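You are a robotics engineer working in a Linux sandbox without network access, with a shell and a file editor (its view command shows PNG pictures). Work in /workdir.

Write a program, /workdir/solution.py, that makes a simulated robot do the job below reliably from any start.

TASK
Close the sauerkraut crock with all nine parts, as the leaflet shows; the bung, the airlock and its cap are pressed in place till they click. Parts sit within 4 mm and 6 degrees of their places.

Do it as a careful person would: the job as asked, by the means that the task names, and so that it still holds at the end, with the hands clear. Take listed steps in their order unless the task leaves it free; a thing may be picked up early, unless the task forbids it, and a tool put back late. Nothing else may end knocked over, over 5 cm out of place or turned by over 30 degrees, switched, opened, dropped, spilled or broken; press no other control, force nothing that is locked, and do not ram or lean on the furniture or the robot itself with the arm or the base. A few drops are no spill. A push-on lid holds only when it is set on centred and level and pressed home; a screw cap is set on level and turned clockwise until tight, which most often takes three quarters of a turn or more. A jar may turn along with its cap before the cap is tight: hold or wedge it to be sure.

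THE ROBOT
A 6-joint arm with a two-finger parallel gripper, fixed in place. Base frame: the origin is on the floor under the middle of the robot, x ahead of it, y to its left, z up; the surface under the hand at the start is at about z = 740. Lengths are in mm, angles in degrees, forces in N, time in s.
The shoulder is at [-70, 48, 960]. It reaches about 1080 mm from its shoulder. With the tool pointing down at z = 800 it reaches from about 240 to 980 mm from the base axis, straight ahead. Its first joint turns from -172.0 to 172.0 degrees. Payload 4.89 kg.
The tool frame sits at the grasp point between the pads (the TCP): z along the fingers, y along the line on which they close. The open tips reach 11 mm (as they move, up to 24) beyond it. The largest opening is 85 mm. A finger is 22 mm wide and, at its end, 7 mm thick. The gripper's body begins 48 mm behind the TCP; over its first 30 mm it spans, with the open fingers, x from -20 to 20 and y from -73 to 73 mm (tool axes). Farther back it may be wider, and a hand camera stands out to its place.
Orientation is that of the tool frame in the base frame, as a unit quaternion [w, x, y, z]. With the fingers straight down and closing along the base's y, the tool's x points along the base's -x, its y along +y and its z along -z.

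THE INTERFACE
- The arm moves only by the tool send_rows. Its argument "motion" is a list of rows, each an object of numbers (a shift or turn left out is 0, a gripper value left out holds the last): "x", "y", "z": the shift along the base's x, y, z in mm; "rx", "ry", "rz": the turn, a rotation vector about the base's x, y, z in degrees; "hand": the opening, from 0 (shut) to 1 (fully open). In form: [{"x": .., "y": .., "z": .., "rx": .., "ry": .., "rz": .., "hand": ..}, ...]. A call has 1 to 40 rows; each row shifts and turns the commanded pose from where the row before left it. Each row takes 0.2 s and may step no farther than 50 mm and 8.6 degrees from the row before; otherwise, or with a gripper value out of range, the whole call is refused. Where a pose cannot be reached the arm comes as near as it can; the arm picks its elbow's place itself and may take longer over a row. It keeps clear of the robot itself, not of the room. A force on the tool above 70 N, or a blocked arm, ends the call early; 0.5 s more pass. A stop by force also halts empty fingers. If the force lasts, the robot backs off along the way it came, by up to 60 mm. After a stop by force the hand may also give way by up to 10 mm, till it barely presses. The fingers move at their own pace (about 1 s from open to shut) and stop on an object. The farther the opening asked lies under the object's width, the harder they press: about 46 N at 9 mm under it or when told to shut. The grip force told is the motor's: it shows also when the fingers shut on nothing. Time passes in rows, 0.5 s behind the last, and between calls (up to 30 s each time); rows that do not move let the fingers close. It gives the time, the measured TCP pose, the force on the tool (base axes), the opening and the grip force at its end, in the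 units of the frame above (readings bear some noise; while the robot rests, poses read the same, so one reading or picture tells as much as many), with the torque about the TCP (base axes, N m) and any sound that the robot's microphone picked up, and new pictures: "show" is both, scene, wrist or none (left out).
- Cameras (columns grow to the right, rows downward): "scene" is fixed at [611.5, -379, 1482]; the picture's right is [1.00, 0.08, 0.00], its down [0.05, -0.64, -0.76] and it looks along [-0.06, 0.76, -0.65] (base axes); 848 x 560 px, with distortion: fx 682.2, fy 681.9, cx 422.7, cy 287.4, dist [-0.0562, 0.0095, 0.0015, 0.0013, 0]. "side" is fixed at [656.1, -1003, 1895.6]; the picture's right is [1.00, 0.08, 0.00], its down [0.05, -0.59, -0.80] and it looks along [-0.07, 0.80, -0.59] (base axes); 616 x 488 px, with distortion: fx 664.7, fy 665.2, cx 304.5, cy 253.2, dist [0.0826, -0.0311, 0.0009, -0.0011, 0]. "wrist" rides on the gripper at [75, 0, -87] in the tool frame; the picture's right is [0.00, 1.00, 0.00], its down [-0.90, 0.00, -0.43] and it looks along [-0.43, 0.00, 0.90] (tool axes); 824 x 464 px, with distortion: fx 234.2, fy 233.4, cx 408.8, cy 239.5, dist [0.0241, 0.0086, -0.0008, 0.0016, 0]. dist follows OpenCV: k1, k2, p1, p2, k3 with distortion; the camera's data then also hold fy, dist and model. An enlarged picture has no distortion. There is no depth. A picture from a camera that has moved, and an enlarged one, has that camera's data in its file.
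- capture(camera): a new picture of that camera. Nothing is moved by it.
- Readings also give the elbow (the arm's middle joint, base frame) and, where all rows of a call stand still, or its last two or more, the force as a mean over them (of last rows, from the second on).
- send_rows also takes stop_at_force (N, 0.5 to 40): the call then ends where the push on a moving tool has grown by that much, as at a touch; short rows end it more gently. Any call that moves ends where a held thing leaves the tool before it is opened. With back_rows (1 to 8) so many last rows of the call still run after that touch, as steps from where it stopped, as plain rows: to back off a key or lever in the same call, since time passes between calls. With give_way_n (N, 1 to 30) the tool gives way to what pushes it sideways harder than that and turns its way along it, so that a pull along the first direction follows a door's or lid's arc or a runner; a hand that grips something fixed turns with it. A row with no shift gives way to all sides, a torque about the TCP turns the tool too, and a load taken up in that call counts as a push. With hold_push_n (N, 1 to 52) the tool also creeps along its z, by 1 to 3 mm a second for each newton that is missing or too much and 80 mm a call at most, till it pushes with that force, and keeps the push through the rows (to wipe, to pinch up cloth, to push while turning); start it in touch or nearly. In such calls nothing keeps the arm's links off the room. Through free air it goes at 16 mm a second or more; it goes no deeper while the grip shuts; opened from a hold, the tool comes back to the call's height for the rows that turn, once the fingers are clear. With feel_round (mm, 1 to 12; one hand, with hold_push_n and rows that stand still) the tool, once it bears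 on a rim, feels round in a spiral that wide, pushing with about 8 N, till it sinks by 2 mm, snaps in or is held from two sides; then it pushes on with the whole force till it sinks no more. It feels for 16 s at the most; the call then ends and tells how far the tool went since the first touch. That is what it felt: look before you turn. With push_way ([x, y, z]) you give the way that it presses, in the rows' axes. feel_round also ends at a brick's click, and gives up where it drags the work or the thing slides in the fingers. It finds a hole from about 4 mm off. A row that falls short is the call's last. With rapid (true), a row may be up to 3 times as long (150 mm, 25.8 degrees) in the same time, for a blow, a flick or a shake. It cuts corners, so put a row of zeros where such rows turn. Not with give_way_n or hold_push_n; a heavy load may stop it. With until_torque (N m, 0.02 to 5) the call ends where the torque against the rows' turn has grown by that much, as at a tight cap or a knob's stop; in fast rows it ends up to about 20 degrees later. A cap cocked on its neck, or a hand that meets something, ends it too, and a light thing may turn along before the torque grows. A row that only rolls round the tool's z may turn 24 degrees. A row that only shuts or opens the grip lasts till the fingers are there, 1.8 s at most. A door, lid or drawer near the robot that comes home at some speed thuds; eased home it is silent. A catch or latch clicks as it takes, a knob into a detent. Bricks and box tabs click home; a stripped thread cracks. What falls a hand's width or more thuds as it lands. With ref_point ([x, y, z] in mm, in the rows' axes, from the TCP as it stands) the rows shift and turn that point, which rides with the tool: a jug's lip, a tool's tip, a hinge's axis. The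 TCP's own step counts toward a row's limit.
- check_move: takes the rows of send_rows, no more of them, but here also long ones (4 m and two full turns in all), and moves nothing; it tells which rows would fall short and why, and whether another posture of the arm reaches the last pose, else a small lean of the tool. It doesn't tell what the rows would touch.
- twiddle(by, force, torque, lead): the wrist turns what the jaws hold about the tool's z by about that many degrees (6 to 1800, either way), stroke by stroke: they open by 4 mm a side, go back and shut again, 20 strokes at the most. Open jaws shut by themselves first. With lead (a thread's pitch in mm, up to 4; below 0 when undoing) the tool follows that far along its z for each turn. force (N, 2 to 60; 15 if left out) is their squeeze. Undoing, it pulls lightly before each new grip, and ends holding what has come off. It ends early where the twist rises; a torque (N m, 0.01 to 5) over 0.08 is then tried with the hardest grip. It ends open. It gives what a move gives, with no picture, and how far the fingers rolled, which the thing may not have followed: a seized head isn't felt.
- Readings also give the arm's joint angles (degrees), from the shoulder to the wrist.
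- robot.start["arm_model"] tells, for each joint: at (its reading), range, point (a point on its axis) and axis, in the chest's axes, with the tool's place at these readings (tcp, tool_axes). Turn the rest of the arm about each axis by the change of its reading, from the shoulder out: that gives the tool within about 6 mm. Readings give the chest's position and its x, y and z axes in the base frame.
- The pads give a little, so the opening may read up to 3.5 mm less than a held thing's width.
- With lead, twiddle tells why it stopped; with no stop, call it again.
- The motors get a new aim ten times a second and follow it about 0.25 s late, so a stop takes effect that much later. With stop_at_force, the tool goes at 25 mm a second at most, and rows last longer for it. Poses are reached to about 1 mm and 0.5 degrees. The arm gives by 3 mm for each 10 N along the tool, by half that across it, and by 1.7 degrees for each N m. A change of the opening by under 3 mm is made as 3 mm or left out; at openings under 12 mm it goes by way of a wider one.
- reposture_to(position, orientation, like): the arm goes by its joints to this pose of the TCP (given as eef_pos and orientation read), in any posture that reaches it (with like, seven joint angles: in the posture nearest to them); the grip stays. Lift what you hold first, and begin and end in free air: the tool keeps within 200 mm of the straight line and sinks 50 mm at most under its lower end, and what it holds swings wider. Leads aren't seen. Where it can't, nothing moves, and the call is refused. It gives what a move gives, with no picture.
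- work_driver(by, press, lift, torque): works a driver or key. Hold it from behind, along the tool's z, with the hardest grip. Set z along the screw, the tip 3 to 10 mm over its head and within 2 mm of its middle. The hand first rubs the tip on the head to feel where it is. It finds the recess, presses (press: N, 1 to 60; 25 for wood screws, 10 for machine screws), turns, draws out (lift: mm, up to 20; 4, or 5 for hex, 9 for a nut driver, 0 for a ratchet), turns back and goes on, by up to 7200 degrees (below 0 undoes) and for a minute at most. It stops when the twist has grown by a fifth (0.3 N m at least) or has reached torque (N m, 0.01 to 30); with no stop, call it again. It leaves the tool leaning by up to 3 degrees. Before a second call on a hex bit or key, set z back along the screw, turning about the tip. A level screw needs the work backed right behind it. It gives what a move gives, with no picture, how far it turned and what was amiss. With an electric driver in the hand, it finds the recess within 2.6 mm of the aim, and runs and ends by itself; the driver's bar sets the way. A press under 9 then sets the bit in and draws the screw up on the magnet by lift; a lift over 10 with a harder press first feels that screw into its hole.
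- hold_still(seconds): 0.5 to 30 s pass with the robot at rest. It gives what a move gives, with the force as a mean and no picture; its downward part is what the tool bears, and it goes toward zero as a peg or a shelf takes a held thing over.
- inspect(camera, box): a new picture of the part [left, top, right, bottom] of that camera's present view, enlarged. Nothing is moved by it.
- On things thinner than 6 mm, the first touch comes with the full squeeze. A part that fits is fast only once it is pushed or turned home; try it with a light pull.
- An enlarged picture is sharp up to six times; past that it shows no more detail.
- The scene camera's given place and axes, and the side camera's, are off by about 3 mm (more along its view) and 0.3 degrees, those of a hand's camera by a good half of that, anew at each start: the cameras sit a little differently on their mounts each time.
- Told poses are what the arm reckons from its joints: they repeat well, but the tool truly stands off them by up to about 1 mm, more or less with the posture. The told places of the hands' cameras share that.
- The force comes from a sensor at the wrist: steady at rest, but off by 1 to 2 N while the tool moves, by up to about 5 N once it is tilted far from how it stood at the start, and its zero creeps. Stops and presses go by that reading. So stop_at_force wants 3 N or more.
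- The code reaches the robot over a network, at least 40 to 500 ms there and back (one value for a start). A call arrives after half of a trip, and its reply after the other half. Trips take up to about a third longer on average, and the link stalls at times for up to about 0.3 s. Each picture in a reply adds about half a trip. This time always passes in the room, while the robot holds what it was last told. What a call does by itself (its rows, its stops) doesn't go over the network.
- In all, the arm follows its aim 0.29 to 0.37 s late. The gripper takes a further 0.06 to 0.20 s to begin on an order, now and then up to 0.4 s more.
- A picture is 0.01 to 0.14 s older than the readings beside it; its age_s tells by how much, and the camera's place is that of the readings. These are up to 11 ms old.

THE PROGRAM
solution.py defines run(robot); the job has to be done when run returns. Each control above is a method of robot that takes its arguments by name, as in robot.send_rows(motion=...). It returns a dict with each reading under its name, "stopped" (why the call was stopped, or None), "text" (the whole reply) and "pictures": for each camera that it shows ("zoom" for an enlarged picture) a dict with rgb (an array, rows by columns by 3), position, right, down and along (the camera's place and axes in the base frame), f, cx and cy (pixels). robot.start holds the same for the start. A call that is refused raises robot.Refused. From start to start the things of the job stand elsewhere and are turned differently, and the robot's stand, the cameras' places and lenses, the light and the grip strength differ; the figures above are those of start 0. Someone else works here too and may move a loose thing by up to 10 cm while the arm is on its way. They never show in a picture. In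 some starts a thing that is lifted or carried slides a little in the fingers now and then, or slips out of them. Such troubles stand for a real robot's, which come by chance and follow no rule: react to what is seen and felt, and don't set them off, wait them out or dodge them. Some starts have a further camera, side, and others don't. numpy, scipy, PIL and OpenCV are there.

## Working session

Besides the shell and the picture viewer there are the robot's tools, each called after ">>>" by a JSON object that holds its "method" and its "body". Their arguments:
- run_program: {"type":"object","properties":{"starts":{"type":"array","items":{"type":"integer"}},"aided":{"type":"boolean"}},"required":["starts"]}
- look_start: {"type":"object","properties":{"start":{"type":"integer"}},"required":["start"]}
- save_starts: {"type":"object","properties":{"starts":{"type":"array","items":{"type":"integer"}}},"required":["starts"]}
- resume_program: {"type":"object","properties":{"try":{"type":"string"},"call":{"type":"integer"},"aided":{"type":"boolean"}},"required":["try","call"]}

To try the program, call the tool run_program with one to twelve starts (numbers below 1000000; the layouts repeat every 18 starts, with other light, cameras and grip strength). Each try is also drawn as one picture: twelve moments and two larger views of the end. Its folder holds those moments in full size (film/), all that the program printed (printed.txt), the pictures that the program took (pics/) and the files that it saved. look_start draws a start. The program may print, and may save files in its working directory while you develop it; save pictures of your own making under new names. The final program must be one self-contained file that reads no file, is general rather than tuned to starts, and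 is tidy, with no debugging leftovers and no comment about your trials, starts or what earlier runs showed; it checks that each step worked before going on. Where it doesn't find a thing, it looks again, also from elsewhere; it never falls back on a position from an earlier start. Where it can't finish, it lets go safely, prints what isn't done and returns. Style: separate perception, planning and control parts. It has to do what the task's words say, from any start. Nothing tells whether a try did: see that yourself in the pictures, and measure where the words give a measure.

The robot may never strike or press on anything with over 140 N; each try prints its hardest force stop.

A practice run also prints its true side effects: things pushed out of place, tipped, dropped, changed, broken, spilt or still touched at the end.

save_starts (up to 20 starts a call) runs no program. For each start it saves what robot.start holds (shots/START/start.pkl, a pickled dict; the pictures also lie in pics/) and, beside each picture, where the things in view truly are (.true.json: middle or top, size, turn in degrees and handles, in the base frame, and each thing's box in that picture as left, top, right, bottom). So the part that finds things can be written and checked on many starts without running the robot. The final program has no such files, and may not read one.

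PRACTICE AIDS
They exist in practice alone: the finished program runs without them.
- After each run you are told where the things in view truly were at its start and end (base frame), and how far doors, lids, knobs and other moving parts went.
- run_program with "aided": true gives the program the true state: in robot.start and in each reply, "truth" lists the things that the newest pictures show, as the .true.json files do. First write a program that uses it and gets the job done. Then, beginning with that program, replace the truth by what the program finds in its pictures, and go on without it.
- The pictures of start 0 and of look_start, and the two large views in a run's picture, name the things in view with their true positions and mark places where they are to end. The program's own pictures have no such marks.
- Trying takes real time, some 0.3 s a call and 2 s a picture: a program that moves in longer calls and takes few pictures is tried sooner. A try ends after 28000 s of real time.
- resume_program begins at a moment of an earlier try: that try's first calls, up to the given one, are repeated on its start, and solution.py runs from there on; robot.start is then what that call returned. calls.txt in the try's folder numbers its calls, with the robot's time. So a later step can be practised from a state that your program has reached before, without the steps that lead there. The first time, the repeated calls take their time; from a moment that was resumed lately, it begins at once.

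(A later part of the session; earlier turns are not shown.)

```bash
cd /workdir && wc -l src/*.py && cat src/40_find.py
```

```text
    15 src/00_head.py
   404 src/10_geometry.py
    50 src/20_shapes.py
   137 src/25_robot.py
   123 src/28_world.py
   188 src/30_fit.py
   256 src/40_find.py
    73 src/45_eyes.py
   289 src/50_plan.py
   130 src/60_control.py
   183 src/65_lookout.py
   138 src/70_handler.py
   126 src/80_job.py
  2112 total
# ======================================================================================
# Perception: finding things by their colours
# ======================================================================================

@dataclass
class Look:
    """How a thing looks from above: its colour, and the ring or disc that has it at a height over the ground."""
    hue: tuple
    saturation: tuple
    value: tuple
    radii: tuple = (0, 0)
    height: float = 0.0
    heart: tuple = None     # the middle of that patch in the thing's frame, where it isn't the thing's middle
    shear: float = 0.0      # degrees of hue that count for each unit of saturation over that of wood


SURE, CERTAIN = 0.36, 0.7    # the least score of a fit that is believed, and of one that ends a search
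ANY_HUE = (-100, 400)
MAT_COLOUR = np.array([0.77, 1.0, 0.79])
LOOKS = {
    "crock": Look((8, 26), (0.28, 2), (0.2, 0.95), (65, 79), 100),
    "covered crock": Look((8, 26), (0.4, 2), (0.15, 0.88), (0, 76), 120),
    "lid": Look((8, 26), (0.4, 2), (0.15, 0.88), (0, 76), 16),
    "plate": Look(ANY_HUE, (-1, 0.22), (0.55, 2), (0, 60), 6),
    "seal": Look((8, 27), (0.5, 2), (0.45, 2), (66, 73), 8),
    "weight": Look((190, 245), (0.1, 2), (0.12, 2), (0, 42), 16),
    "holder": Look((38, 65), (0.12, 0.6), (0.7, 2), (6, 16), 12),
    "cap": Look((-15, 13), (0.25, 2), (0.3, 2), (0, 21), 8),
    "bung": Look(ANY_HUE, (-1, 0.3), (-1, 0.5), (0, 15), 14),
    "airlock": Look(ANY_HUE, (-1, 0.19), (0.45, 2), (0, 19), 20, (0, 0, 44)),
    "float": Look((41, 72), (0.25, 2), (0.3, 2), (0, 11), 16, shear=35),
    "cloth": Look((41, 72), (0.25, 2), (0.1, 2), shear=35),
    "glare": Look(ANY_HUE, (-1, 0.2), (0.93, 2)),
    "mat": Look((75, 175), (0.12, 2), (0.12, 2)),
    "paper": Look(ANY_HUE, (-1, 0.26), (0.3, 2)),
}


def likeness(view, kind):
    """For each pixel, from 0 to 1, how well it has that kind's colour."""
    look = LOOKS[kind]
    hue, saturation, value = view.hsv
    result = 1.0
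    for channel, (low, high), soft in zip((hue + look.shear * (saturation - 0.4), saturation, value),
                                          (look.hue, look.saturation, look.value), (4, 0.08, 0.1)):
        result = result * np.clip(np.minimum(channel - low, high - channel) / soft + 0.5, 0, 1)
    return result


def white_balance(views, mat):
    """The gains for red, green and blue that give the mat its true colour in the views of one camera."""
    points = mat.points[mat.normals[:, 2] > 0.9]
    colours = []
    for view in views:
        columns, rows = view.project(points[view.shows(points)])[0].astype(int).T
        colours.append(view.rgb[rows, columns] + 1.0)
    colours = np.vstack(colours)
    colours = colours[(colours.argmax(axis=1) == 1) & (colours[:, 1] > 50) & (colours[:, 1] < 245)]
    return np.float32(MAT_COLOUR / np.median(colours / colours[:, 1:2], axis=0) if len(colours) > 50 else np.ones(3))


def colour_share(views, body, kind, others):
    """How much of what the views show of a body has that kind's colour."""
    found = []
    for view in views:
        facing = np.sum(body.normals * unit(view.pose.p - body.points), axis=1) > 0.3
        points = (body.points + 0.3 * body.normals)[facing]
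        columns, rows = view.project(points[view.shows(points, [body, *others])])[0].astype(int).T
        found.append(likeness(view, kind)[rows, columns])
    return float(np.concatenate(found).sum() / max(sum(map(len, found)), 5))


class Chart:
    """A grid of points in space, onto which pictures are laid."""

    def __init__(self, pose, low, high, step):
        self.pose, self.low, self.step = pose, np.array(low, float), step
        xs, ys = (np.arange(a, b + step / 2, step) for a, b in zip(low, high))
        self.points = pose.apply(np.stack([*np.meshgrid(xs, ys), np.zeros((len(ys), len(xs)))], axis=-1))

    def drape(self, bodies):
        """Lift the points of a level chart onto the tops of the bodies."""
        for body in bodies:
            cells = np.round((self.pose.local(body.points)[:, 1::-1] - self.low[::-1]) / self.step).astype(int)
            inside = np.all((cells >= 0) & (cells < self.points.shape[:2]), axis=1)
            tops = np.zeros(self.points.shape[:2], np.float32)
            np.maximum.at(tops, tuple(cells[inside].T), body.points[inside, 2])
            self.points[..., 2] = np.maximum(self.points[..., 2], ndimage.grey_closing(tops, int(15 / self.step)))
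        return self

    def sample(self, view, values):
        pixels = view.project(self.points)[0].astype(np.float32)
        return cv2.remap(values.astype(np.float32), pixels[..., 0], pixels[..., 1], cv2.INTER_LINEAR)

    def seen(self, view, others):
        """1 where the view shows the chart's points, else 0."""
        some = self.points[2::4, 2::4]
        mask = view.shows(some.reshape(-1, 3), others).reshape(some.shape[:2]).astype(np.float32)
        return cv2.resize(mask, self.points.shape[1::-1], interpolation=cv2.INTER_NEAREST)

    def ring(self, inner, outer):
        reach = np.arange(-int(outer / self.step), int(outer / self.step) + 1) * self.step
        radius = np.hypot(*np.meshgrid(reach, reach))
        kernel = ((radius >= inner) & (radius <= outer)).astype(np.float32)
        return kernel / kernel.sum()


def work_area(mat, step):
    return Chart(mat.pose, (-720, -450), (720, 330), step)


def find_mat(view):
    """The work board, with its y pointing away from the robot, or None."""
    green = likeness(view, "mat")
    best_share, best_pose = 0.4, None
    for yaw in np.arange(0, 360, 2.0):
        chart = Chart(Pose(turn(Z, yaw), (0, 0, TABLE_HEIGHT + MAT_HEIGHT)), (-900, 250), (900, 1200), 8)
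        share = cv2.blur(chart.sample(view, green), (int(MAT_LENGTH / 8), int(MAT_WIDTH / 8)),
                         borderType=cv2.BORDER_CONSTANT)
        peak = np.unravel_index(share.argmax(), share.shape)
        if share[peak] > best_share:
            best_share, best_pose = share[peak], Pose(chart.pose.R, chart.points[peak] - MAT_HEIGHT * Z)
    if best_pose is None:
        return None
    return fit_body([view], Body(SHAPES["mat"], best_pose), (15, 15, 0), 0, 2, ((30, 6, 30), (10, 2.5, 20))).body


def find_leaflet(views, mat):
    """The leaflet, which leans back from the mat's far edge, or None."""
    chart = Chart(mat.pose @ Pose(turn(X, 90 - LEAFLET_LEAN), (0, MAT_WIDTH / 2 + 10, 0)), (-700, 10), (700, 280), 5)
    seen = [chart.seen(view, ()) for view in views]
    paper = sum(chart.sample(view, likeness(view, "paper")) * mask for view, mask in zip(views, seen))
    share = np.sum(paper / np.maximum(sum(seen), 1), axis=0) / np.maximum(np.sum(sum(seen) > 0, axis=0), 10)
    share = ndimage.uniform_filter1d(share, int(LEAFLET_WIDTH / chart.step), mode="constant")
    if share.max() < 0.25:
        return None
    sheet = Body(SHAPES["sheet"], chart.pose @ Pose(p=(-700 + chart.step * share.argmax(), 0, 0)))
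    sheet = fit_body(views, sheet, (20, 3, 3), (1.5, 0), 0, ((45, 5, 60), (10, 2.5, 20))).body
    return Body(SHAPES["leaflet"], Pose(mat.pose.R, sheet.pose.p))


def find_cloth(views, world):
    """Cloth that has the float's colour, or None."""
    chart = work_area(world.fixed["mat"], 3)
    chart.points[..., 2] += 15
    seen = [chart.seen(view, world.hiders("cloth")) for view in views]
    share = sum(chart.sample(view, likeness(view, "cloth")) * mask for view, mask in zip(views, seen))
    footprint = cv2.GaussianBlur(share / np.maximum(sum(seen), 1), (0, 0), 2) > 0.4
    footprint = ndimage.binary_opening(ndimage.binary_fill_holes(footprint), chart.ring(0, 21) > 0)
    if not footprint.any():
        return None
    return Body(Shape([Heap(footprint, chart.low, chart.step, 80)], round_about_z=False), chart.pose)


def spots(views, kind, world, others, grounds):
    """Points on the ground where that kind of thing seems to be, the likeliest first."""
    name = "covered crock" if kind == "crock" and "lid" in world.seated else kind
    look = LOOKS[name]
    chart = work_area(world.fixed["mat"], 3).drape(grounds)
    chart.points[..., 2] += look.height
    inner, outer = look.radii
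    own = chart.ring(inner, outer)
    around = chart.ring(outer + 9, outer + 24) if inner < 20 else chart.ring(0, inner - 25)
    colour, cover = 0.0, 0.0
    for view in views:
        seen = chart.seen(view, others)
        if look.hue != ANY_HUE:
            seen = seen * (1 - chart.sample(view, likeness(view, "glare")))
        colour, cover = colour + chart.sample(view, likeness(view, name)) * seen, cover + seen
    response = ((cv2.filter2D(colour, -1, own) - 1.2 * cv2.filter2D(colour, -1, around))
                / (cv2.filter2D(cover, -1, own) + 0.4 * len(views) ** 0.5))
    found, least = [], 0.04
    while len(found) < 10 and response.max() > least:
        point = chart.points[np.unravel_index(response.argmax(), response.shape)]
        if inner > 20 or all(other.distance(point[None])[0] > min(outer / 2, 8) for other in others):
            found.append(point - look.height * Z)
            least = max(least, 0.2 * response.max())
        response[np.linalg.norm(chart.points - point, axis=2) < 1.5 * SHAPES[kind].radius] = 0
    return found


def attitudes(kind):
    """The ways in which that kind of thing may come to rest."""
    if kind == "weight":
        return [turn(Z, yaw) for yaw in range(0, 360, 20)]
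    found = [np.eye(3)]
    if kind in ("cap", "bung", "float"):
        found.append(turn(X, 180))
    if kind == "cap":
        found += [turn(heading(way), 22) for way in range(0, 360, 60)]
    if kind in ("airlock", "float", "bung"):
        found += [turn(heading(way), 75 if kind == "bung" else 90) for way in range(0, 360, 24)]
    return found


def heart(kind):
    return np.array(LOOKS[kind].heart or SHAPES[kind].middle, float)


def recognise(views, kind, world, point, others, stages, is_ground=False):
    """Fit a thing whose heart lies near a point, or over a point of the ground, whichever way it is turned."""
    shape = SHAPES[kind] if kind != "crock" else world.shell("bowl").shape if world.seated else SHAPES["bowl"]
    spin = 10 if kind == "weight" else 0
    reach = float(np.clip(shape.radius / 3.5, 9, 20))
    guesses = [Body(shape, Pose(axes, point - axes @ heart(kind))) for axes in attitudes(kind)]
    if is_ground:
        guesses = [body.at(body.pose.shifted((point[2] - body.points[:, 2].min()) * Z)) for body in guesses]
    tries = [fit_body(views, body, reach / 2, 8, spin, ((reach, reach / 6, 24), (reach / 2, reach / 9, 8)), others)
             for body in guesses]
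    tries.sort(key=lambda fit: -fit.score)
    best = max((fit_body(views, fit.body, 3, 5, spin / 2, stages, others) for fit in tries[:4]),
               key=lambda fit: fit.score)
    if kind == "crock":
        handles = max((fit_body(views, Body(SHAPES["handles"], best.body.pose @ Pose(turn(Z, yaw))), 0.5, 0.2, 5,
                                COARSE, [best.body, *others]) for yaw in range(0, 180, 10)), key=lambda fit: fit.score)
        yaw = bearing(best.body.pose.R.T @ handles.body.pose.R[:, 0])
        best.body = Body(SHAPES["crock"], best.body.pose @ Pose(turn(Z, yaw)))
    return best


def is_credible(fit, views, kind, others):
    """Whether a fit is good, or fair and of the right colour, and doesn't lie where something else does."""
    inner = fit.body.points - 3 * fit.body.normals
    if fit.score < SURE or any(np.mean(other.distance(inner, 0) < -1) > 0.3 for other in others):
        return False
    return fit.score > 0.56 or colour_share(views, fit.body, kind, others) > (0.05 if kind == "crock" else 0.15)


def find(views, kind, world, others, grounds):
    """The best fit of that kind of thing on the table or on one of the `grounds`, or None."""

    def hovering(body, point):
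        lowest = body.points[:, 2].min()
        return lowest - np.clip(lowest, TABLE_HEIGHT - 4, max(point[2], TABLE_HEIGHT + MAT_HEIGHT) + 8)

    def merit(fit, point):
        doubts = sum(length(fit.body.middle - place) < 20 for other, place in world.mirages if other == kind)
        return fit.score * (1 if len(fit.scores) > 1 else 0.7) - abs(hovering(fit.body, point)) / 40 - 0.2 * doubts

    best, best_merit = None, 0.0
    for point in spots(views, kind, world, others, grounds):
        fit = recognise(views, kind, world, point, others, ROUGH, is_ground=True)
        if fit.score > SURE and hovering(fit.body, point):
            # Seen well from one side only: slide it along that line of sight onto the ground.
            sight = fit.body.middle - max(fit.scores, key=fit.scores.get).pose.p
            rise = world.ground(fit.body.middle) - fit.body.points[:, 2].min()
            grounded = fit.body.pose.apply(heart(kind)) + sight * rise / sight[2]
            fit = max(fit, recognise(views, kind, world, grounded, others, ROUGH), key=lambda one: merit(one, point))
        if merit(fit, point) > best_merit and is_credible(fit, views, kind, others):
            best, best_merit = fit, merit(fit, point)
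            if best_merit > CERTAIN:
                break
    return best
```

```bash
cd /workdir; cat t7.py t8.py; ls
```

```text
from dev import *
import dev, multiprocessing as mp
def truth(i): return pickle.load(open('truths.pkl','rb'))[i%18]
def setup(r):
    sn=next(s for s in r.L['snaps'] if s['fn']=='study_crock'); V=[]
    for i,l in enumerate(r.L['views']):
        if l['call']<=sn['call'] and l['slack'] in(0.8,1.5):
            v=r.view(i); v.pose=v.told@(Pose(*sn['mounts']['wrist']) if v.camera=='wrist' else Pose()); V.append(v)
    W=World(); W.fixed['mat']=mkbody(r.fits[0]['out'])
    lk=Lookout.__new__(Lookout); lk.world=W; lk.eyes=Eyes.__new__(Eyes); lk.eyes.mounts={'scene':Pose(),'wrist':Pose()}; lk.eyes.gains={}; lk.whole=r.view(0,slack=3)
    return V,W,lk
def mosaic(V,W,name):
    ch=Chart(W.fixed['mat'].pose,(380,-200),(720,200),3); acc=0; n=0; ch.points[...,2]+=15
    for v in V:
        s=ch.seen(v,[])[...,None]; acc=acc+np.dstack([ch.sample(v,v.rgb[:,:,c]) for c in (2,1,0)])*s; n=n+s
    im=(acc/np.maximum(n,1)).astype(np.uint8)
    if 'cloth' in W.fixed:
        t=(W.fixed['cloth'].shape.solids[0]._top(W.fixed['mat'].pose.local(ch.points.reshape(-1,3)))>-6).reshape(im.shape[:2]).astype(np.uint8); im[(t-cv2.erode(t,np.ones((3,3))))>0]=(255,0,255)
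    cv2.imwrite(f'/tmp/m_{name}.png',im[::-1])
def one(d):
    r=Run(d); V,W,lk=setup(r); T=truth(int(d.split('start')[1])); out=[]; t0=time.process_time(); sc={}; f0=dev.find; fb=dev.fit_body; g=[]
    def ff(v,k,*a):
        f=f0(v,k,*a); sc[k]=f.score if f else 0; return f
    def fbb(v,b,*a,**k):
        f=fb(v,b,*a,**k)
        if isinstance(b.shape,Group): g.append(f'G{len(b.shape.bodies)} {f.score:.2f} {np.round(f.body.middle-b.middle,1)}')
        return f
    dev.find=ff; dev.fit_body=fbb; lk.identify(V,lk.whole); dev.find=f0; dev.fit_body=fb; es=[]
    for n in ('crock',)+ORDER:
        ms=[m for m in W.loose if kind_of(m)==kind_of(n)]
        e=min([length(W.loose[m].middle-T[n]['centre']) for m in ms]+[999]); es.append(e)
        if e>6: out.append(f'{n}:{e:.0f}')
    mosaic(V,W,d[5:])
    return f"{d[5:]} {time.process_time()-t0:.0f}s {g[0][:7] if g else ''} L{W.fixed['mat'].pose.local(W.fixed['leaflet'].pose.p).round()} med {np.median(es):.1f} "+' '.join(f'{k[:2]}{s*100:.0f}' for k,s in sc.items())+' BAD '*bool(out)+' '.join(out)
if __name__=='__main__':
    ds=[d for a in sys.argv[1:] for d in sorted(glob.glob(f'runs/{a}*')) if glob.glob(d+'/log.pkl')]
    with mp.Pool(2) as p:
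        for s in p.imap(one,ds): print(s)
from t7 import *
import dev
d=sorted(glob.glob(f'runs/{sys.argv[1]}*'))[0]; name=sys.argv[2]; r=Run(d); T=truth(int(d.split('start')[1]))
cache=f'/tmp/id_{d[5:]}.pkl'
V,W,lk=setup(r)
try:
    fx,lo,poses=pickle.load(open(cache,'rb')); W.fixed={k:mkbody(v) for k,v in fx.items()}; W.loose={k:mkbody(v) for k,v in lo.items()}
    lk.eyes.balance(V,W.fixed['mat'])
    for v,p in zip(V,poses): v.pose=Pose(*p)
except FileNotFoundError:
    lk.identify(V,lk.whole)
    def _pp(p): return (p.R,p.p)
    def _db(b):
        if isinstance(b.shape.solids[0],Heap): return ([('H',vars(b.shape.solids[0]))],_pp(b.pose))
        for k,s in SHAPES.items():
            if s is b.shape: return (k,_pp(b.pose))
        return ([('R',s.outline,_pp(s.pose)) if isinstance(s,Round) else ('P',s.outline,s.bottom,s.top,_pp(s.pose)) for s in b.shape.solids],_pp(b.pose))
    pickle.dump(({k:_db(b) for k,b in W.fixed.items()},{k:_db(b) for k,b in W.loose.items()},[_pp(v.pose) for v in V]),open(cache,'wb'))
if __name__=='__main__':
    kind=kind_of(name); others=W.hiders(name)
    for n in T:
        if kind_of(n)==kind: print('true',n,T[n]['centre'],'mat-local',W.fixed['mat'].pose.local(T[n]['centre']))
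    print('leaflet',W.fixed['mat'].pose.local(W.fixed['leaflet'].pose.p))
    for p in spots(V,kind,W,others,[W.fixed['mat']]):
        f=recognise(V,kind,W,p,others,ROUGH,True); pts,nr=f.body.shape.skin; inner=f.body.pose.apply(pts-3*nr)
        print(p,'->',f.body.middle,'tilt %.0f sc %.2f'%(f.body.tilt,f.score),[round(s,2) for s in f.scores.values()],'low %.0f'%f.body.points[:,2].min(),'col %.2f'%colour_share(V,f.body,kind,others),'ovl %.2f'%max(np.mean(o.distance(inner,0)<-1) for o in others))
build.py
dev.py
ed.py
explib.py
geo.py
geo2.py
geo3.py
geo4.py
geo5.py
geo6.py
lg.sh
mont.py
pics
runs
shots
show.py
solution.py
src
start0
t1.py
t10.py
t11.py
t12.py
t2.py
t3.py
t4.py
t5.py
t6.py
t7.py
t8.py
t9.py
truths.pkl
v
x_collect.py
x_log.py
x_truth.py
xh.py
```

```bash
cd /workdir && cat src/00_head.py src/10_geometry.py src/20_shapes.py
```

```text
"""Close the sauerkraut crock: press plate, two weights, seal, lid, bung, airlock, float, cap.

Parts of this file: geometry and shapes, perception, planning, control, and the job itself.
Lengths are in mm, angles in degrees, forces in N.
"""
import functools
import itertools
import math
from dataclasses import dataclass, field

import cv2
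import numpy as np
from scipy import ndimage
from scipy.spatial.transform import Rotation

# ======================================================================================
# Geometry
# ======================================================================================

X, Y, Z = np.eye(3)


def unit(v):
    v = np.asarray(v, float)
    return v / np.maximum(np.linalg.norm(v, axis=-1, keepdims=True), 1e-12)


def length(v):
    return float(np.linalg.norm(v))


def turn(axis, degrees):
    return Rotation.from_rotvec(unit(axis) * np.radians(degrees)).as_matrix()


def rotvec(matrix):
    return Rotation.from_matrix(matrix).as_rotvec(degrees=True)


def angle_between(a, b):
    return float(np.degrees(np.arctan2(length(np.cross(a, b)), np.dot(a, b))))


def swing(a, b):
    """The shortest turn that takes direction a to direction b."""
    axis = np.cross(a, b)
    if length(axis) < 1e-9:
        axis = np.cross(a, X if abs(unit(a)[0]) < 0.9 else Y)
    return turn(axis, angle_between(a, b))


def heading(degrees):
    return np.array([np.cos(np.radians(degrees)), np.sin(np.radians(degrees)), 0.0])


def bearing(v):
    return float(np.degrees(np.arctan2(v[1], v[0])))


class Pose:
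    """A rigid placement: the axes R (as columns) and the origin p."""

    def __init__(self, R=None, p=(0, 0, 0)):
        self.R = np.eye(3) if R is None else np.array(R, float)
        self.p = np.array(p, float)

    def __matmul__(self, other):
        R = self.R @ other.R
        return Pose(R @ (1.5 * np.eye(3) - 0.5 * R.T @ R), self.apply(other.p))     # keeps the axes square

    @property
    def axis(self):
        return self.R[:, 2]

    def inverse(self):
        return Pose(self.R.T, -self.R.T @ self.p)

    def apply(self, points):
        return np.asarray(points, float) @ self.R.T + self.p

    def local(self, points):
        return (np.asarray(points, float) - self.p) @ self.R

    def shifted(self, by):
        return Pose(self.R, self.p + by)

    def turned(self, rotation, pivot):
        return Pose(rotation @ self.R, pivot + rotation @ (self.p - pivot))


def twist(values):
    """The pose for a small shift (three values, mm) and turn (three values, radians)."""
    return Pose(Rotation.from_rotvec(values[3:]).as_matrix(), values[:3])


def along_axis(height):
    return Pose(p=(0, 0, height))


class Round:
    """A solid of revolution about its z, from a closed counter-clockwise (radius, height) outline."""

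    def __init__(self, outline, pose=None, faint=(), ends=True):
        self.outline = np.array(outline, float)
        self.pose = pose or Pose()
        self.run = np.roll(self.outline, -1, axis=0) - self.outline
        self.normal = unit(np.c_[self.run[:, 1], -self.run[:, 0]])
        self.circles = [i for i, (r, _) in enumerate(self.outline) if ends and r > 0 and i not in faint]

    def edges(self, eye, step):
        """Points, tangents, outward directions and weights of the edges that face the eye."""
        eye = self.pose.local(eye)
        found = []
        for i in self.circles:
            r, z = self.outline[i]
            count = int(np.clip(2 * np.pi * r / step, 16, 120))
            a = (np.arange(count) + 0.37 * i) * 2 * np.pi / count
            radial = np.c_[np.cos(a), np.sin(a), np.zeros(count)]
            points = r * radial + z * Z
            sides = [n[0] * radial + n[1] * Z for n in (self.normal[i - 1], self.normal[i])]
            facing = sum((np.sum((eye - points) * side, axis=1) > 0).astype(int) for side in sides)
            weight = np.array([0.0, 1.0, 0.5])[facing]
            found.append((points, np.cross(Z, radial), unit(sides[0] + sides[1]), weight))
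        for (r, z), run, (nr, nz) in zip(self.outline, self.run, self.normal):
            if length(run) < 3 or nr < 0.5 or r <= 0:
                continue
            cosine = (nr * r + nz * (z - eye[2])) / max(nr * np.hypot(*eye[:2]), 1e-9)
            if abs(cosine) >= 1:
                continue
            count = int(np.clip(length(run) / step, 2, 30))
            t = ((np.arange(count) + 0.5) / count)[:, None]
            for sign in (-1, 1):
                radial = heading(bearing(eye) + sign * np.degrees(np.arccos(cosine)))
                line = run[0] * radial + run[1] * Z
                ones = np.ones((count, 1))
                found.append((r * radial + z * Z + t * line, ones * unit(line),
                              ones * (nr * radial + nz * Z), ones[:, 0]))
        return _gathered(found, self.pose)

    def hides(self, eye, points):
        """Which points lie behind or inside this solid, seen from the eye."""
        start = self.pose.local(points)
        ray = self.pose.local(eye) - start
        (r0, z0), (dr, dz) = self.outline.T[:, None, :], self.run.T[:, None, :]
        sx, sy, sz = start.T[:, :, None]
        rx, ry, rz = ray.T[:, :, None]
        flat = np.abs(dz) < 1e-6
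        with np.errstate(all="ignore"):
            t = (z0 - sz) / rz
            radius = np.hypot(sx + t * rx, sy + t * ry)
            hit = flat & (t > 0) & (t < 1) & ((radius - r0) * (radius - r0 - dr) < 0)
            slope = dr / np.where(flat, 1, dz)
            r_start, r_rate = r0 + slope * (sz - z0), slope * rz
            a = rx ** 2 + ry ** 2 - r_rate ** 2
            b = sx * rx + sy * ry - r_start * r_rate
            root = np.sqrt(b ** 2 - a * (sx ** 2 + sy ** 2 - r_start ** 2))
            for t in ((-b - root) / a, (-b + root) / a):
                z = sz + t * rz
                hit |= ~flat & (t > 0) & (t < 1) & ((z - z0) * (z - z0 - dz) < 0)
        return hit.any(axis=1)

    def distance(self, points):
        """Distance from the surface, negative inside."""
        local = self.pose.local(points)
        q = np.c_[np.hypot(local[:, 0], local[:, 1]), local[:, 2]]
        return _polygon_distance(q, self.outline, self.run, (self.outline[:, 0] > 0) | (self.run[:, 0] > 0))

    def hull(self):
        ways = np.array([heading(a) for a in range(0, 360, 30)])
        return self.pose.apply(np.vstack([r * ways + z * Z for r, z in self.outline]))

    def surface(self, step):
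        """Points spread over the surface, with their outward normals."""
        points, normals = [], []
        for corner, run, (nr, nz) in zip(self.outline, self.run, self.normal):
            for t in np.arange(0, 1, 1 / np.ceil(length(run) / step)):
                r, z = corner + t * run
                if r > 0:
                    a = np.linspace(0, 2 * np.pi, int(max(12, 2 * np.pi * r / step)), endpoint=False)
                    radial = np.c_[np.cos(a), np.sin(a), 0 * a]
                    points.append(r * radial + z * Z)
                    normals.append(nr * radial + nz * Z)
        return self.pose.apply(np.vstack(points)), np.vstack(normals) @ self.pose.R.T


class Prism:
    """A convex counter-clockwise (x, y) outline, drawn out between two heights and then coated by `rounding`."""

    def __init__(self, outline, bottom, top, pose=None, rounding=0.0):
        self.rounding = rounding
        self.outline = np.array(outline, float)
        self.bottom, self.top = bottom, top
        self.pose = pose or Pose()
        self.run = np.roll(self.outline, -1, axis=0) - self.outline
        self.sides = unit(np.c_[self.run[:, 1], -self.run[:, 0], np.zeros(len(self.run))])
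        self.normals = np.vstack([self.sides, Z, -Z])
        self.levels = np.r_[np.sum(self.sides[:, :2] * self.outline, axis=1), top, -bottom]

    def edges(self, eye, step):
        eye = self.pose.local(eye)
        facing = (self.normals @ eye > self.levels + self.rounding).astype(int)
        count = len(self.outline)
        found = []

        def add(start, line, first, second):
            n = int(max(1, round(length(line) / step)))
            crease = 0.5 if self.normals[first] @ self.normals[second] < 0.7 and not self.rounding else 0.0
            weight = (0.0, 1.0, crease)[facing[first] + facing[second]]
            if weight:
                ones, outward = np.ones((n, 1)), unit(self.normals[first] + self.normals[second])
                grazed = unit(np.cross(line, eye - start))
                start = start + self.rounding * np.sign(grazed @ outward) * grazed
                found.append((start + ((np.arange(n) + 0.5) / n)[:, None] * line, ones * unit(line), ones * outward,
                              weight * ones[:, 0]))

        for i, (corner, run) in enumerate(zip(self.outline, self.run)):
            add(np.r_[corner, self.top], np.r_[run, 0], i, count)
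            add(np.r_[corner, self.bottom], np.r_[run, 0], i, count + 1)
            add(np.r_[corner, self.bottom], (self.top - self.bottom) * Z, i, (i - 1) % count)
        return _gathered(found, self.pose)

    def hides(self, eye, points):
        start = self.pose.local(points)
        gap = self.levels - start @ self.normals.T
        rate = (self.pose.local(eye) - start) @ self.normals.T
        t = gap / np.where(np.abs(rate) < 1e-9, 1e-9, rate)
        entering = rate <= -1e-9
        return np.where(entering, t, 0).max(axis=1) < np.where(entering, 1, t).min(axis=1)

    def distance(self, points):
        local = self.pose.local(points)
        across = _polygon_distance(local[:, :2], self.outline, self.run, slice(None))
        upward = np.maximum(local[:, 2] - self.top, self.bottom - local[:, 2])
        outside = np.hypot(np.maximum(across, 0), np.maximum(upward, 0))
        return outside + np.minimum(np.maximum(across, upward), 0) - self.rounding

    def hull(self):
        corners = np.array([(x, y, z) for x, y in self.outline for z in (self.bottom, self.top)])
        return self.pose.apply(np.vstack([corners + self.rounding * way for way in (X, Y, Z, -X, -Y, -Z)]))

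    def surface(self, step):
        points, normals = [], []
        middle = self.outline.mean(axis=0)
        heights = np.linspace(self.bottom, self.top, int(np.ceil((self.top - self.bottom) / step)) + 1)
        for corner, run, side in zip(self.outline, self.run, self.sides):
            for t in np.arange(0, 1, 1 / np.ceil(length(run) / step)):
                rim = corner + t * run
                points += [np.r_[rim, z] for z in heights]
                normals += [side] * len(heights)
                for s in np.arange(0, 1, 1 / np.ceil(length(rim - middle) / step))[1:]:
                    points += [np.r_[rim + s * (middle - rim), z] for z in (self.top, self.bottom)]
                    normals += [Z, -Z]
        normals = np.array(normals)
        return self.pose.apply(points + self.rounding * normals), normals @ self.pose.R.T


class Heap:
    """A crumpled cloth: it rises from the edge of its footprint, a grid of flags that begins at `low`."""

    def __init__(self, footprint, low, step, height):
        self.low, self.step = np.array(low, float), step
        inside = (ndimage.distance_transform_edt(footprint) - ndimage.distance_transform_edt(~footprint)) * step
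        self.tops = np.minimum(inside - 6, height)

    def _top(self, points):
        return ndimage.map_coordinates(self.tops, ((points[:, :2] - self.low) / self.step).T[::-1], order=1,
                                       mode="nearest")

    def hides(self, eye, points):
        rays = unit(eye - points)
        return np.any([self._top(probe) > probe[:, 2] for probe in (points + step * rays for step in range(0, 200, 10))],
                      axis=0) | ((self._top(points) > -6) & (points[:, 2] < 60))

    def distance(self, points):
        return 0.7 * (points[:, 2] - self._top(points))

    def hull(self):
        rows, columns = np.nonzero(self.tops > -6)
        return np.c_[self.low + self.step * np.c_[columns, rows], np.maximum(self.tops[rows, columns], 0)]


def box(low, high, rounding=0.0):
    (x0, y0, z0), (x1, y1, z1) = np.minimum(low, high) + rounding, np.maximum(low, high) - rounding
    return Prism([(x0, y0), (x1, y0), (x1, y1), (x0, y1)], z0, z1, rounding=rounding)


def rod(start, end, radius):
    span = np.subtract(end, start, dtype=float)
    size = length(span)
    return Round([(0, 0), (radius, 0), (radius, size), (0, size)], Pose(swing(Z, span), start), ends=False)


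def _gathered(found, pose):
    if not found:
        return np.zeros((0, 3)), np.zeros((0, 3)), np.zeros((0, 3)), np.zeros(0)
    points, tangents, outward, weight = (np.concatenate(column) for column in zip(*found))
    keep = weight > 0
    return pose.apply(points[keep]), tangents[keep] @ pose.R.T, outward[keep] @ pose.R.T, weight[keep]


def _polygon_distance(points, corners, runs, bounding):
    offset = points[:, None, :] - corners
    t = np.clip(np.sum(offset * runs, axis=2) / np.sum(runs ** 2, axis=1), 0, 1)
    gap = np.linalg.norm(offset - t[:, :, None] * runs, axis=2)[:, bounding].min(axis=1)
    with np.errstate(all="ignore"):
        share = offset[:, :, 1] / runs[:, 1]
        crossings = ((offset[:, :, 1] < 0) != (offset[:, :, 1] < runs[:, 1])) & (offset[:, :, 0] < share * runs[:, 0])
    return np.where(crossings.sum(axis=1) % 2 == 1, -gap, gap)


class Shape:
    """The solids that make up one thing, in its own frame (origin under its middle, z up)."""

    def __init__(self, solids, round_about_z=True):
        self.solids = solids
        self.is_round = round_about_z
        points = np.vstack([solid.hull() for solid in solids])
        self.middle = (points.min(axis=0) + points.max(axis=0)) / 2
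        self.size = np.ptp(points, axis=0)
        self.radius = float(np.linalg.norm(points - self.middle, axis=1).max())
        self.height = float(points[:, 2].max())

    def edges(self, eye, step):
        points, tangents, outward, weight = (
            np.concatenate(column) for column in zip(*(solid.edges(eye, step) for solid in self.solids)))
        seen = ~self.hides(eye, points + 0.12 * outward)
        return points[seen], tangents[seen], outward[seen], weight[seen]

    def hides(self, eye, points):
        return np.any([solid.hides(eye, points) for solid in self.solids], axis=0)

    def distance(self, points):
        return np.min([solid.distance(points) for solid in self.solids], axis=0)

    def skin(self):
        """Points spread over the surface, and their outward normals."""
        pieces = [solid.surface(np.clip(self.radius / 6, 4, 11)) for solid in self.solids]
        return tuple(np.vstack(column) for column in zip(*pieces))


class Squashed(Shape):
    """A soft shape, pressed to a share of its width along its y."""

    def __init__(self, shape, share):
        super().__init__(shape.solids)
        self.whole, self.scale = shape, np.array([1, share, 1])

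    def edges(self, eye, step):
        points, tangents, outward, weight = self.whole.edges(eye / self.scale, step)
        return points * self.scale, unit(tangents * self.scale), outward, weight

    def hides(self, eye, points):
        return self.whole.hides(eye / self.scale, points / self.scale)


class Group(Shape):
    """Several bodies as one shape."""

    def __init__(self, bodies):
        self.bodies = bodies
        self.skin = np.vstack([body.points for body in bodies]), np.vstack([body.normals for body in bodies])
        super().__init__([box(self.skin[0].min(axis=0), self.skin[0].max(axis=0))], round_about_z=False)

    def edges(self, eye, step):
        found = [_gathered([body.shape.edges(body.pose.local(eye), step * body.shape.radius / self.radius)], body.pose)
                 for body in self.bodies]
        points, tangents, outward, weight = (np.concatenate(column) for column in zip(*found))
        seen = ~self.hides(eye, points + 0.12 * outward)
        return points[seen], tangents[seen], outward[seen], weight[seen]

    def hides(self, eye, points):
        return np.any([body.hides(eye, points) for body in self.bodies], axis=0)


@dataclass
class Body:
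    """A shape at a pose in the base frame."""
    shape: Shape
    pose: Pose

    @property
    def middle(self):
        return self.pose.apply(self.shape.middle)

    @property
    def tilt(self):
        return angle_between(self.pose.axis, Z)

    @property
    def points(self):
        return self.pose.apply(self.shape.skin[0])

    @property
    def normals(self):
        return self.shape.skin[1] @ self.pose.R.T

    def at(self, pose):
        return Body(self.shape, pose)

    def hides(self, eye, points):
        ray = unit(points - eye)
        offset = self.middle - eye
        near = offset @ offset - (ray @ offset) ** 2 < self.shape.radius ** 2
        hidden = np.zeros(len(points), bool)
        if near.any():
            hidden[near] = self.shape.hides(self.pose.local(eye), self.pose.local(points[near]))
        return hidden

    def distance(self, points, within=60.0):
        """Distance of points from the body; exact where it is under `within`."""
        local = self.pose.local(points)
        gap = np.max(np.abs(local - self.shape.middle) - self.shape.size / 2 - 3, axis=1)
        near = gap < within
        if near.any():
            gap[near] = self.shape.distance(local[near])
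        return gap


# ======================================================================================
# Shapes of the things
# ======================================================================================

def _crock_handles():
    corners = [(72, -22.5, 70.5), (85.5, -15, 70.5), (85.5, 15, 70.5), (72, 22.5, 70.5)]
    return [rod(np.multiply(a, (side, 1, 1)), np.multiply(b, (side, 1, 1)), 4.8)
            for side in (-1, 1) for a, b in zip(corners, corners[1:])]


def _half_moon(radius, gap):
    start = np.degrees(np.arcsin(gap / radius))
    return [radius * heading(a)[:2] for a in np.linspace(start, 180 - start, 17)]


def _rounded_rectangle(half_length, half_width, radius):
    return [np.multiply((half_length - radius, half_width - radius), np.sign(heading(corner + 45)[:2]))
            + radius * heading(corner + a)[:2] for corner in (0, 90, 180, 270) for a in (0, 30, 60, 90)]


MAT_LENGTH, MAT_WIDTH, MAT_HEIGHT = 840.0, 280.0, 12.0
LEAFLET_WIDTH, LEAFLET_LEAN = 420.0, 27.0
CROCK_BODY = Round([(0, 0), (71.3, 0), (71.3, 90), (80, 90), (80, 103.2), (79.2, 104), (75.3, 104), (74.5, 103.2),
                    (74.5, 100), (64.8, 100), (64, 99.2), (64, 55), (0, 55)], faint=(1, 2, 11))
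SHAPES = {
    "crock": Shape([CROCK_BODY] + _crock_handles(), round_about_z=False),
    "bowl": Shape([CROCK_BODY]),
    "handles": Shape(_crock_handles(), round_about_z=False),
    "plate": Shape([Round([(0, 0), (60.3, 0), (61.5, 1.2), (61.5, 4.8), (60.3, 6), (8, 6), (8, 34), (6, 36), (0, 36)])]),
    "weight": Shape([Prism(_half_moon(59, 12), 2, 16, rounding=2), box((-17.5, 26.6, 13.6), (17.5, 37.9, 34), 2.2)],
                    round_about_z=False),
    "seal": Shape([Round([(65.3, 0.3), (73.5, 0.3), (73.5, 10.2), (72.7, 11), (66.1, 11), (65.3, 10.2)])]),
    "lid": Shape([Round([(10.4, 0), (63.5, 0), (63.5, 7), (77.2, 7), (78, 7.8), (78, 16.2), (77.2, 17), (22, 17),
                         (22, 36.2), (21.2, 37), (11.5, 37), (10.4, 35.9)])]),
    "bung": Shape([Round([(4.7, 0), (8.3, 0), (10, 1.8), (10, 12), (14.2, 12), (15, 12.8), (15, 23.2), (14.2, 24),
                          (5.9, 24), (4.7, 22.8)])]),
    "airlock": Shape([Round([(0, 0), (3.2, 0), (4.2, 1), (4.2, 20), (17.2, 20), (18, 20.8), (18, 68), (15, 68),
                             (15, 24), (4.4, 24), (4.4, 57), (3.2, 58.2), (0, 58.2)])]),
    "float": Shape([Round([(7.5, 0), (9.8, 0), (10.5, 0.7), (10.5, 30.7), (10.5, 33.3), (9.8, 34), (0, 34), (0, 31),
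                           (7.5, 31)])]),
    "cap": Shape([Round([(18.5, 0), (21, 0), (21.5, 0.5), (21.5, 7.5), (21.5, 11.2), (20.7, 12), (0, 12), (0, 7.5),
                         (18.5, 7.5)])]),
    "holder": Shape([Round([(5, 0), (16, 0), (16, 15.2), (15.2, 16), (6, 16), (5, 15)])]),
    "mat": Shape([Prism(_rounded_rectangle(MAT_LENGTH / 2, MAT_WIDTH / 2, 20), 0, MAT_HEIGHT)], round_about_z=False),
    "sheet": Shape([box((-LEAFLET_WIDTH / 2, 0, -0.2), (LEAFLET_WIDTH / 2, 297, 0))], round_about_z=False),
    "leaflet": Shape([Prism([(-5, 0), (190, 0), (140, 268), (130, 268)], -LEAFLET_WIDTH / 2 - 6, LEAFLET_WIDTH / 2 + 6,
                            Pose(np.column_stack([Y, Z, X])))], round_about_z=False),
}
```

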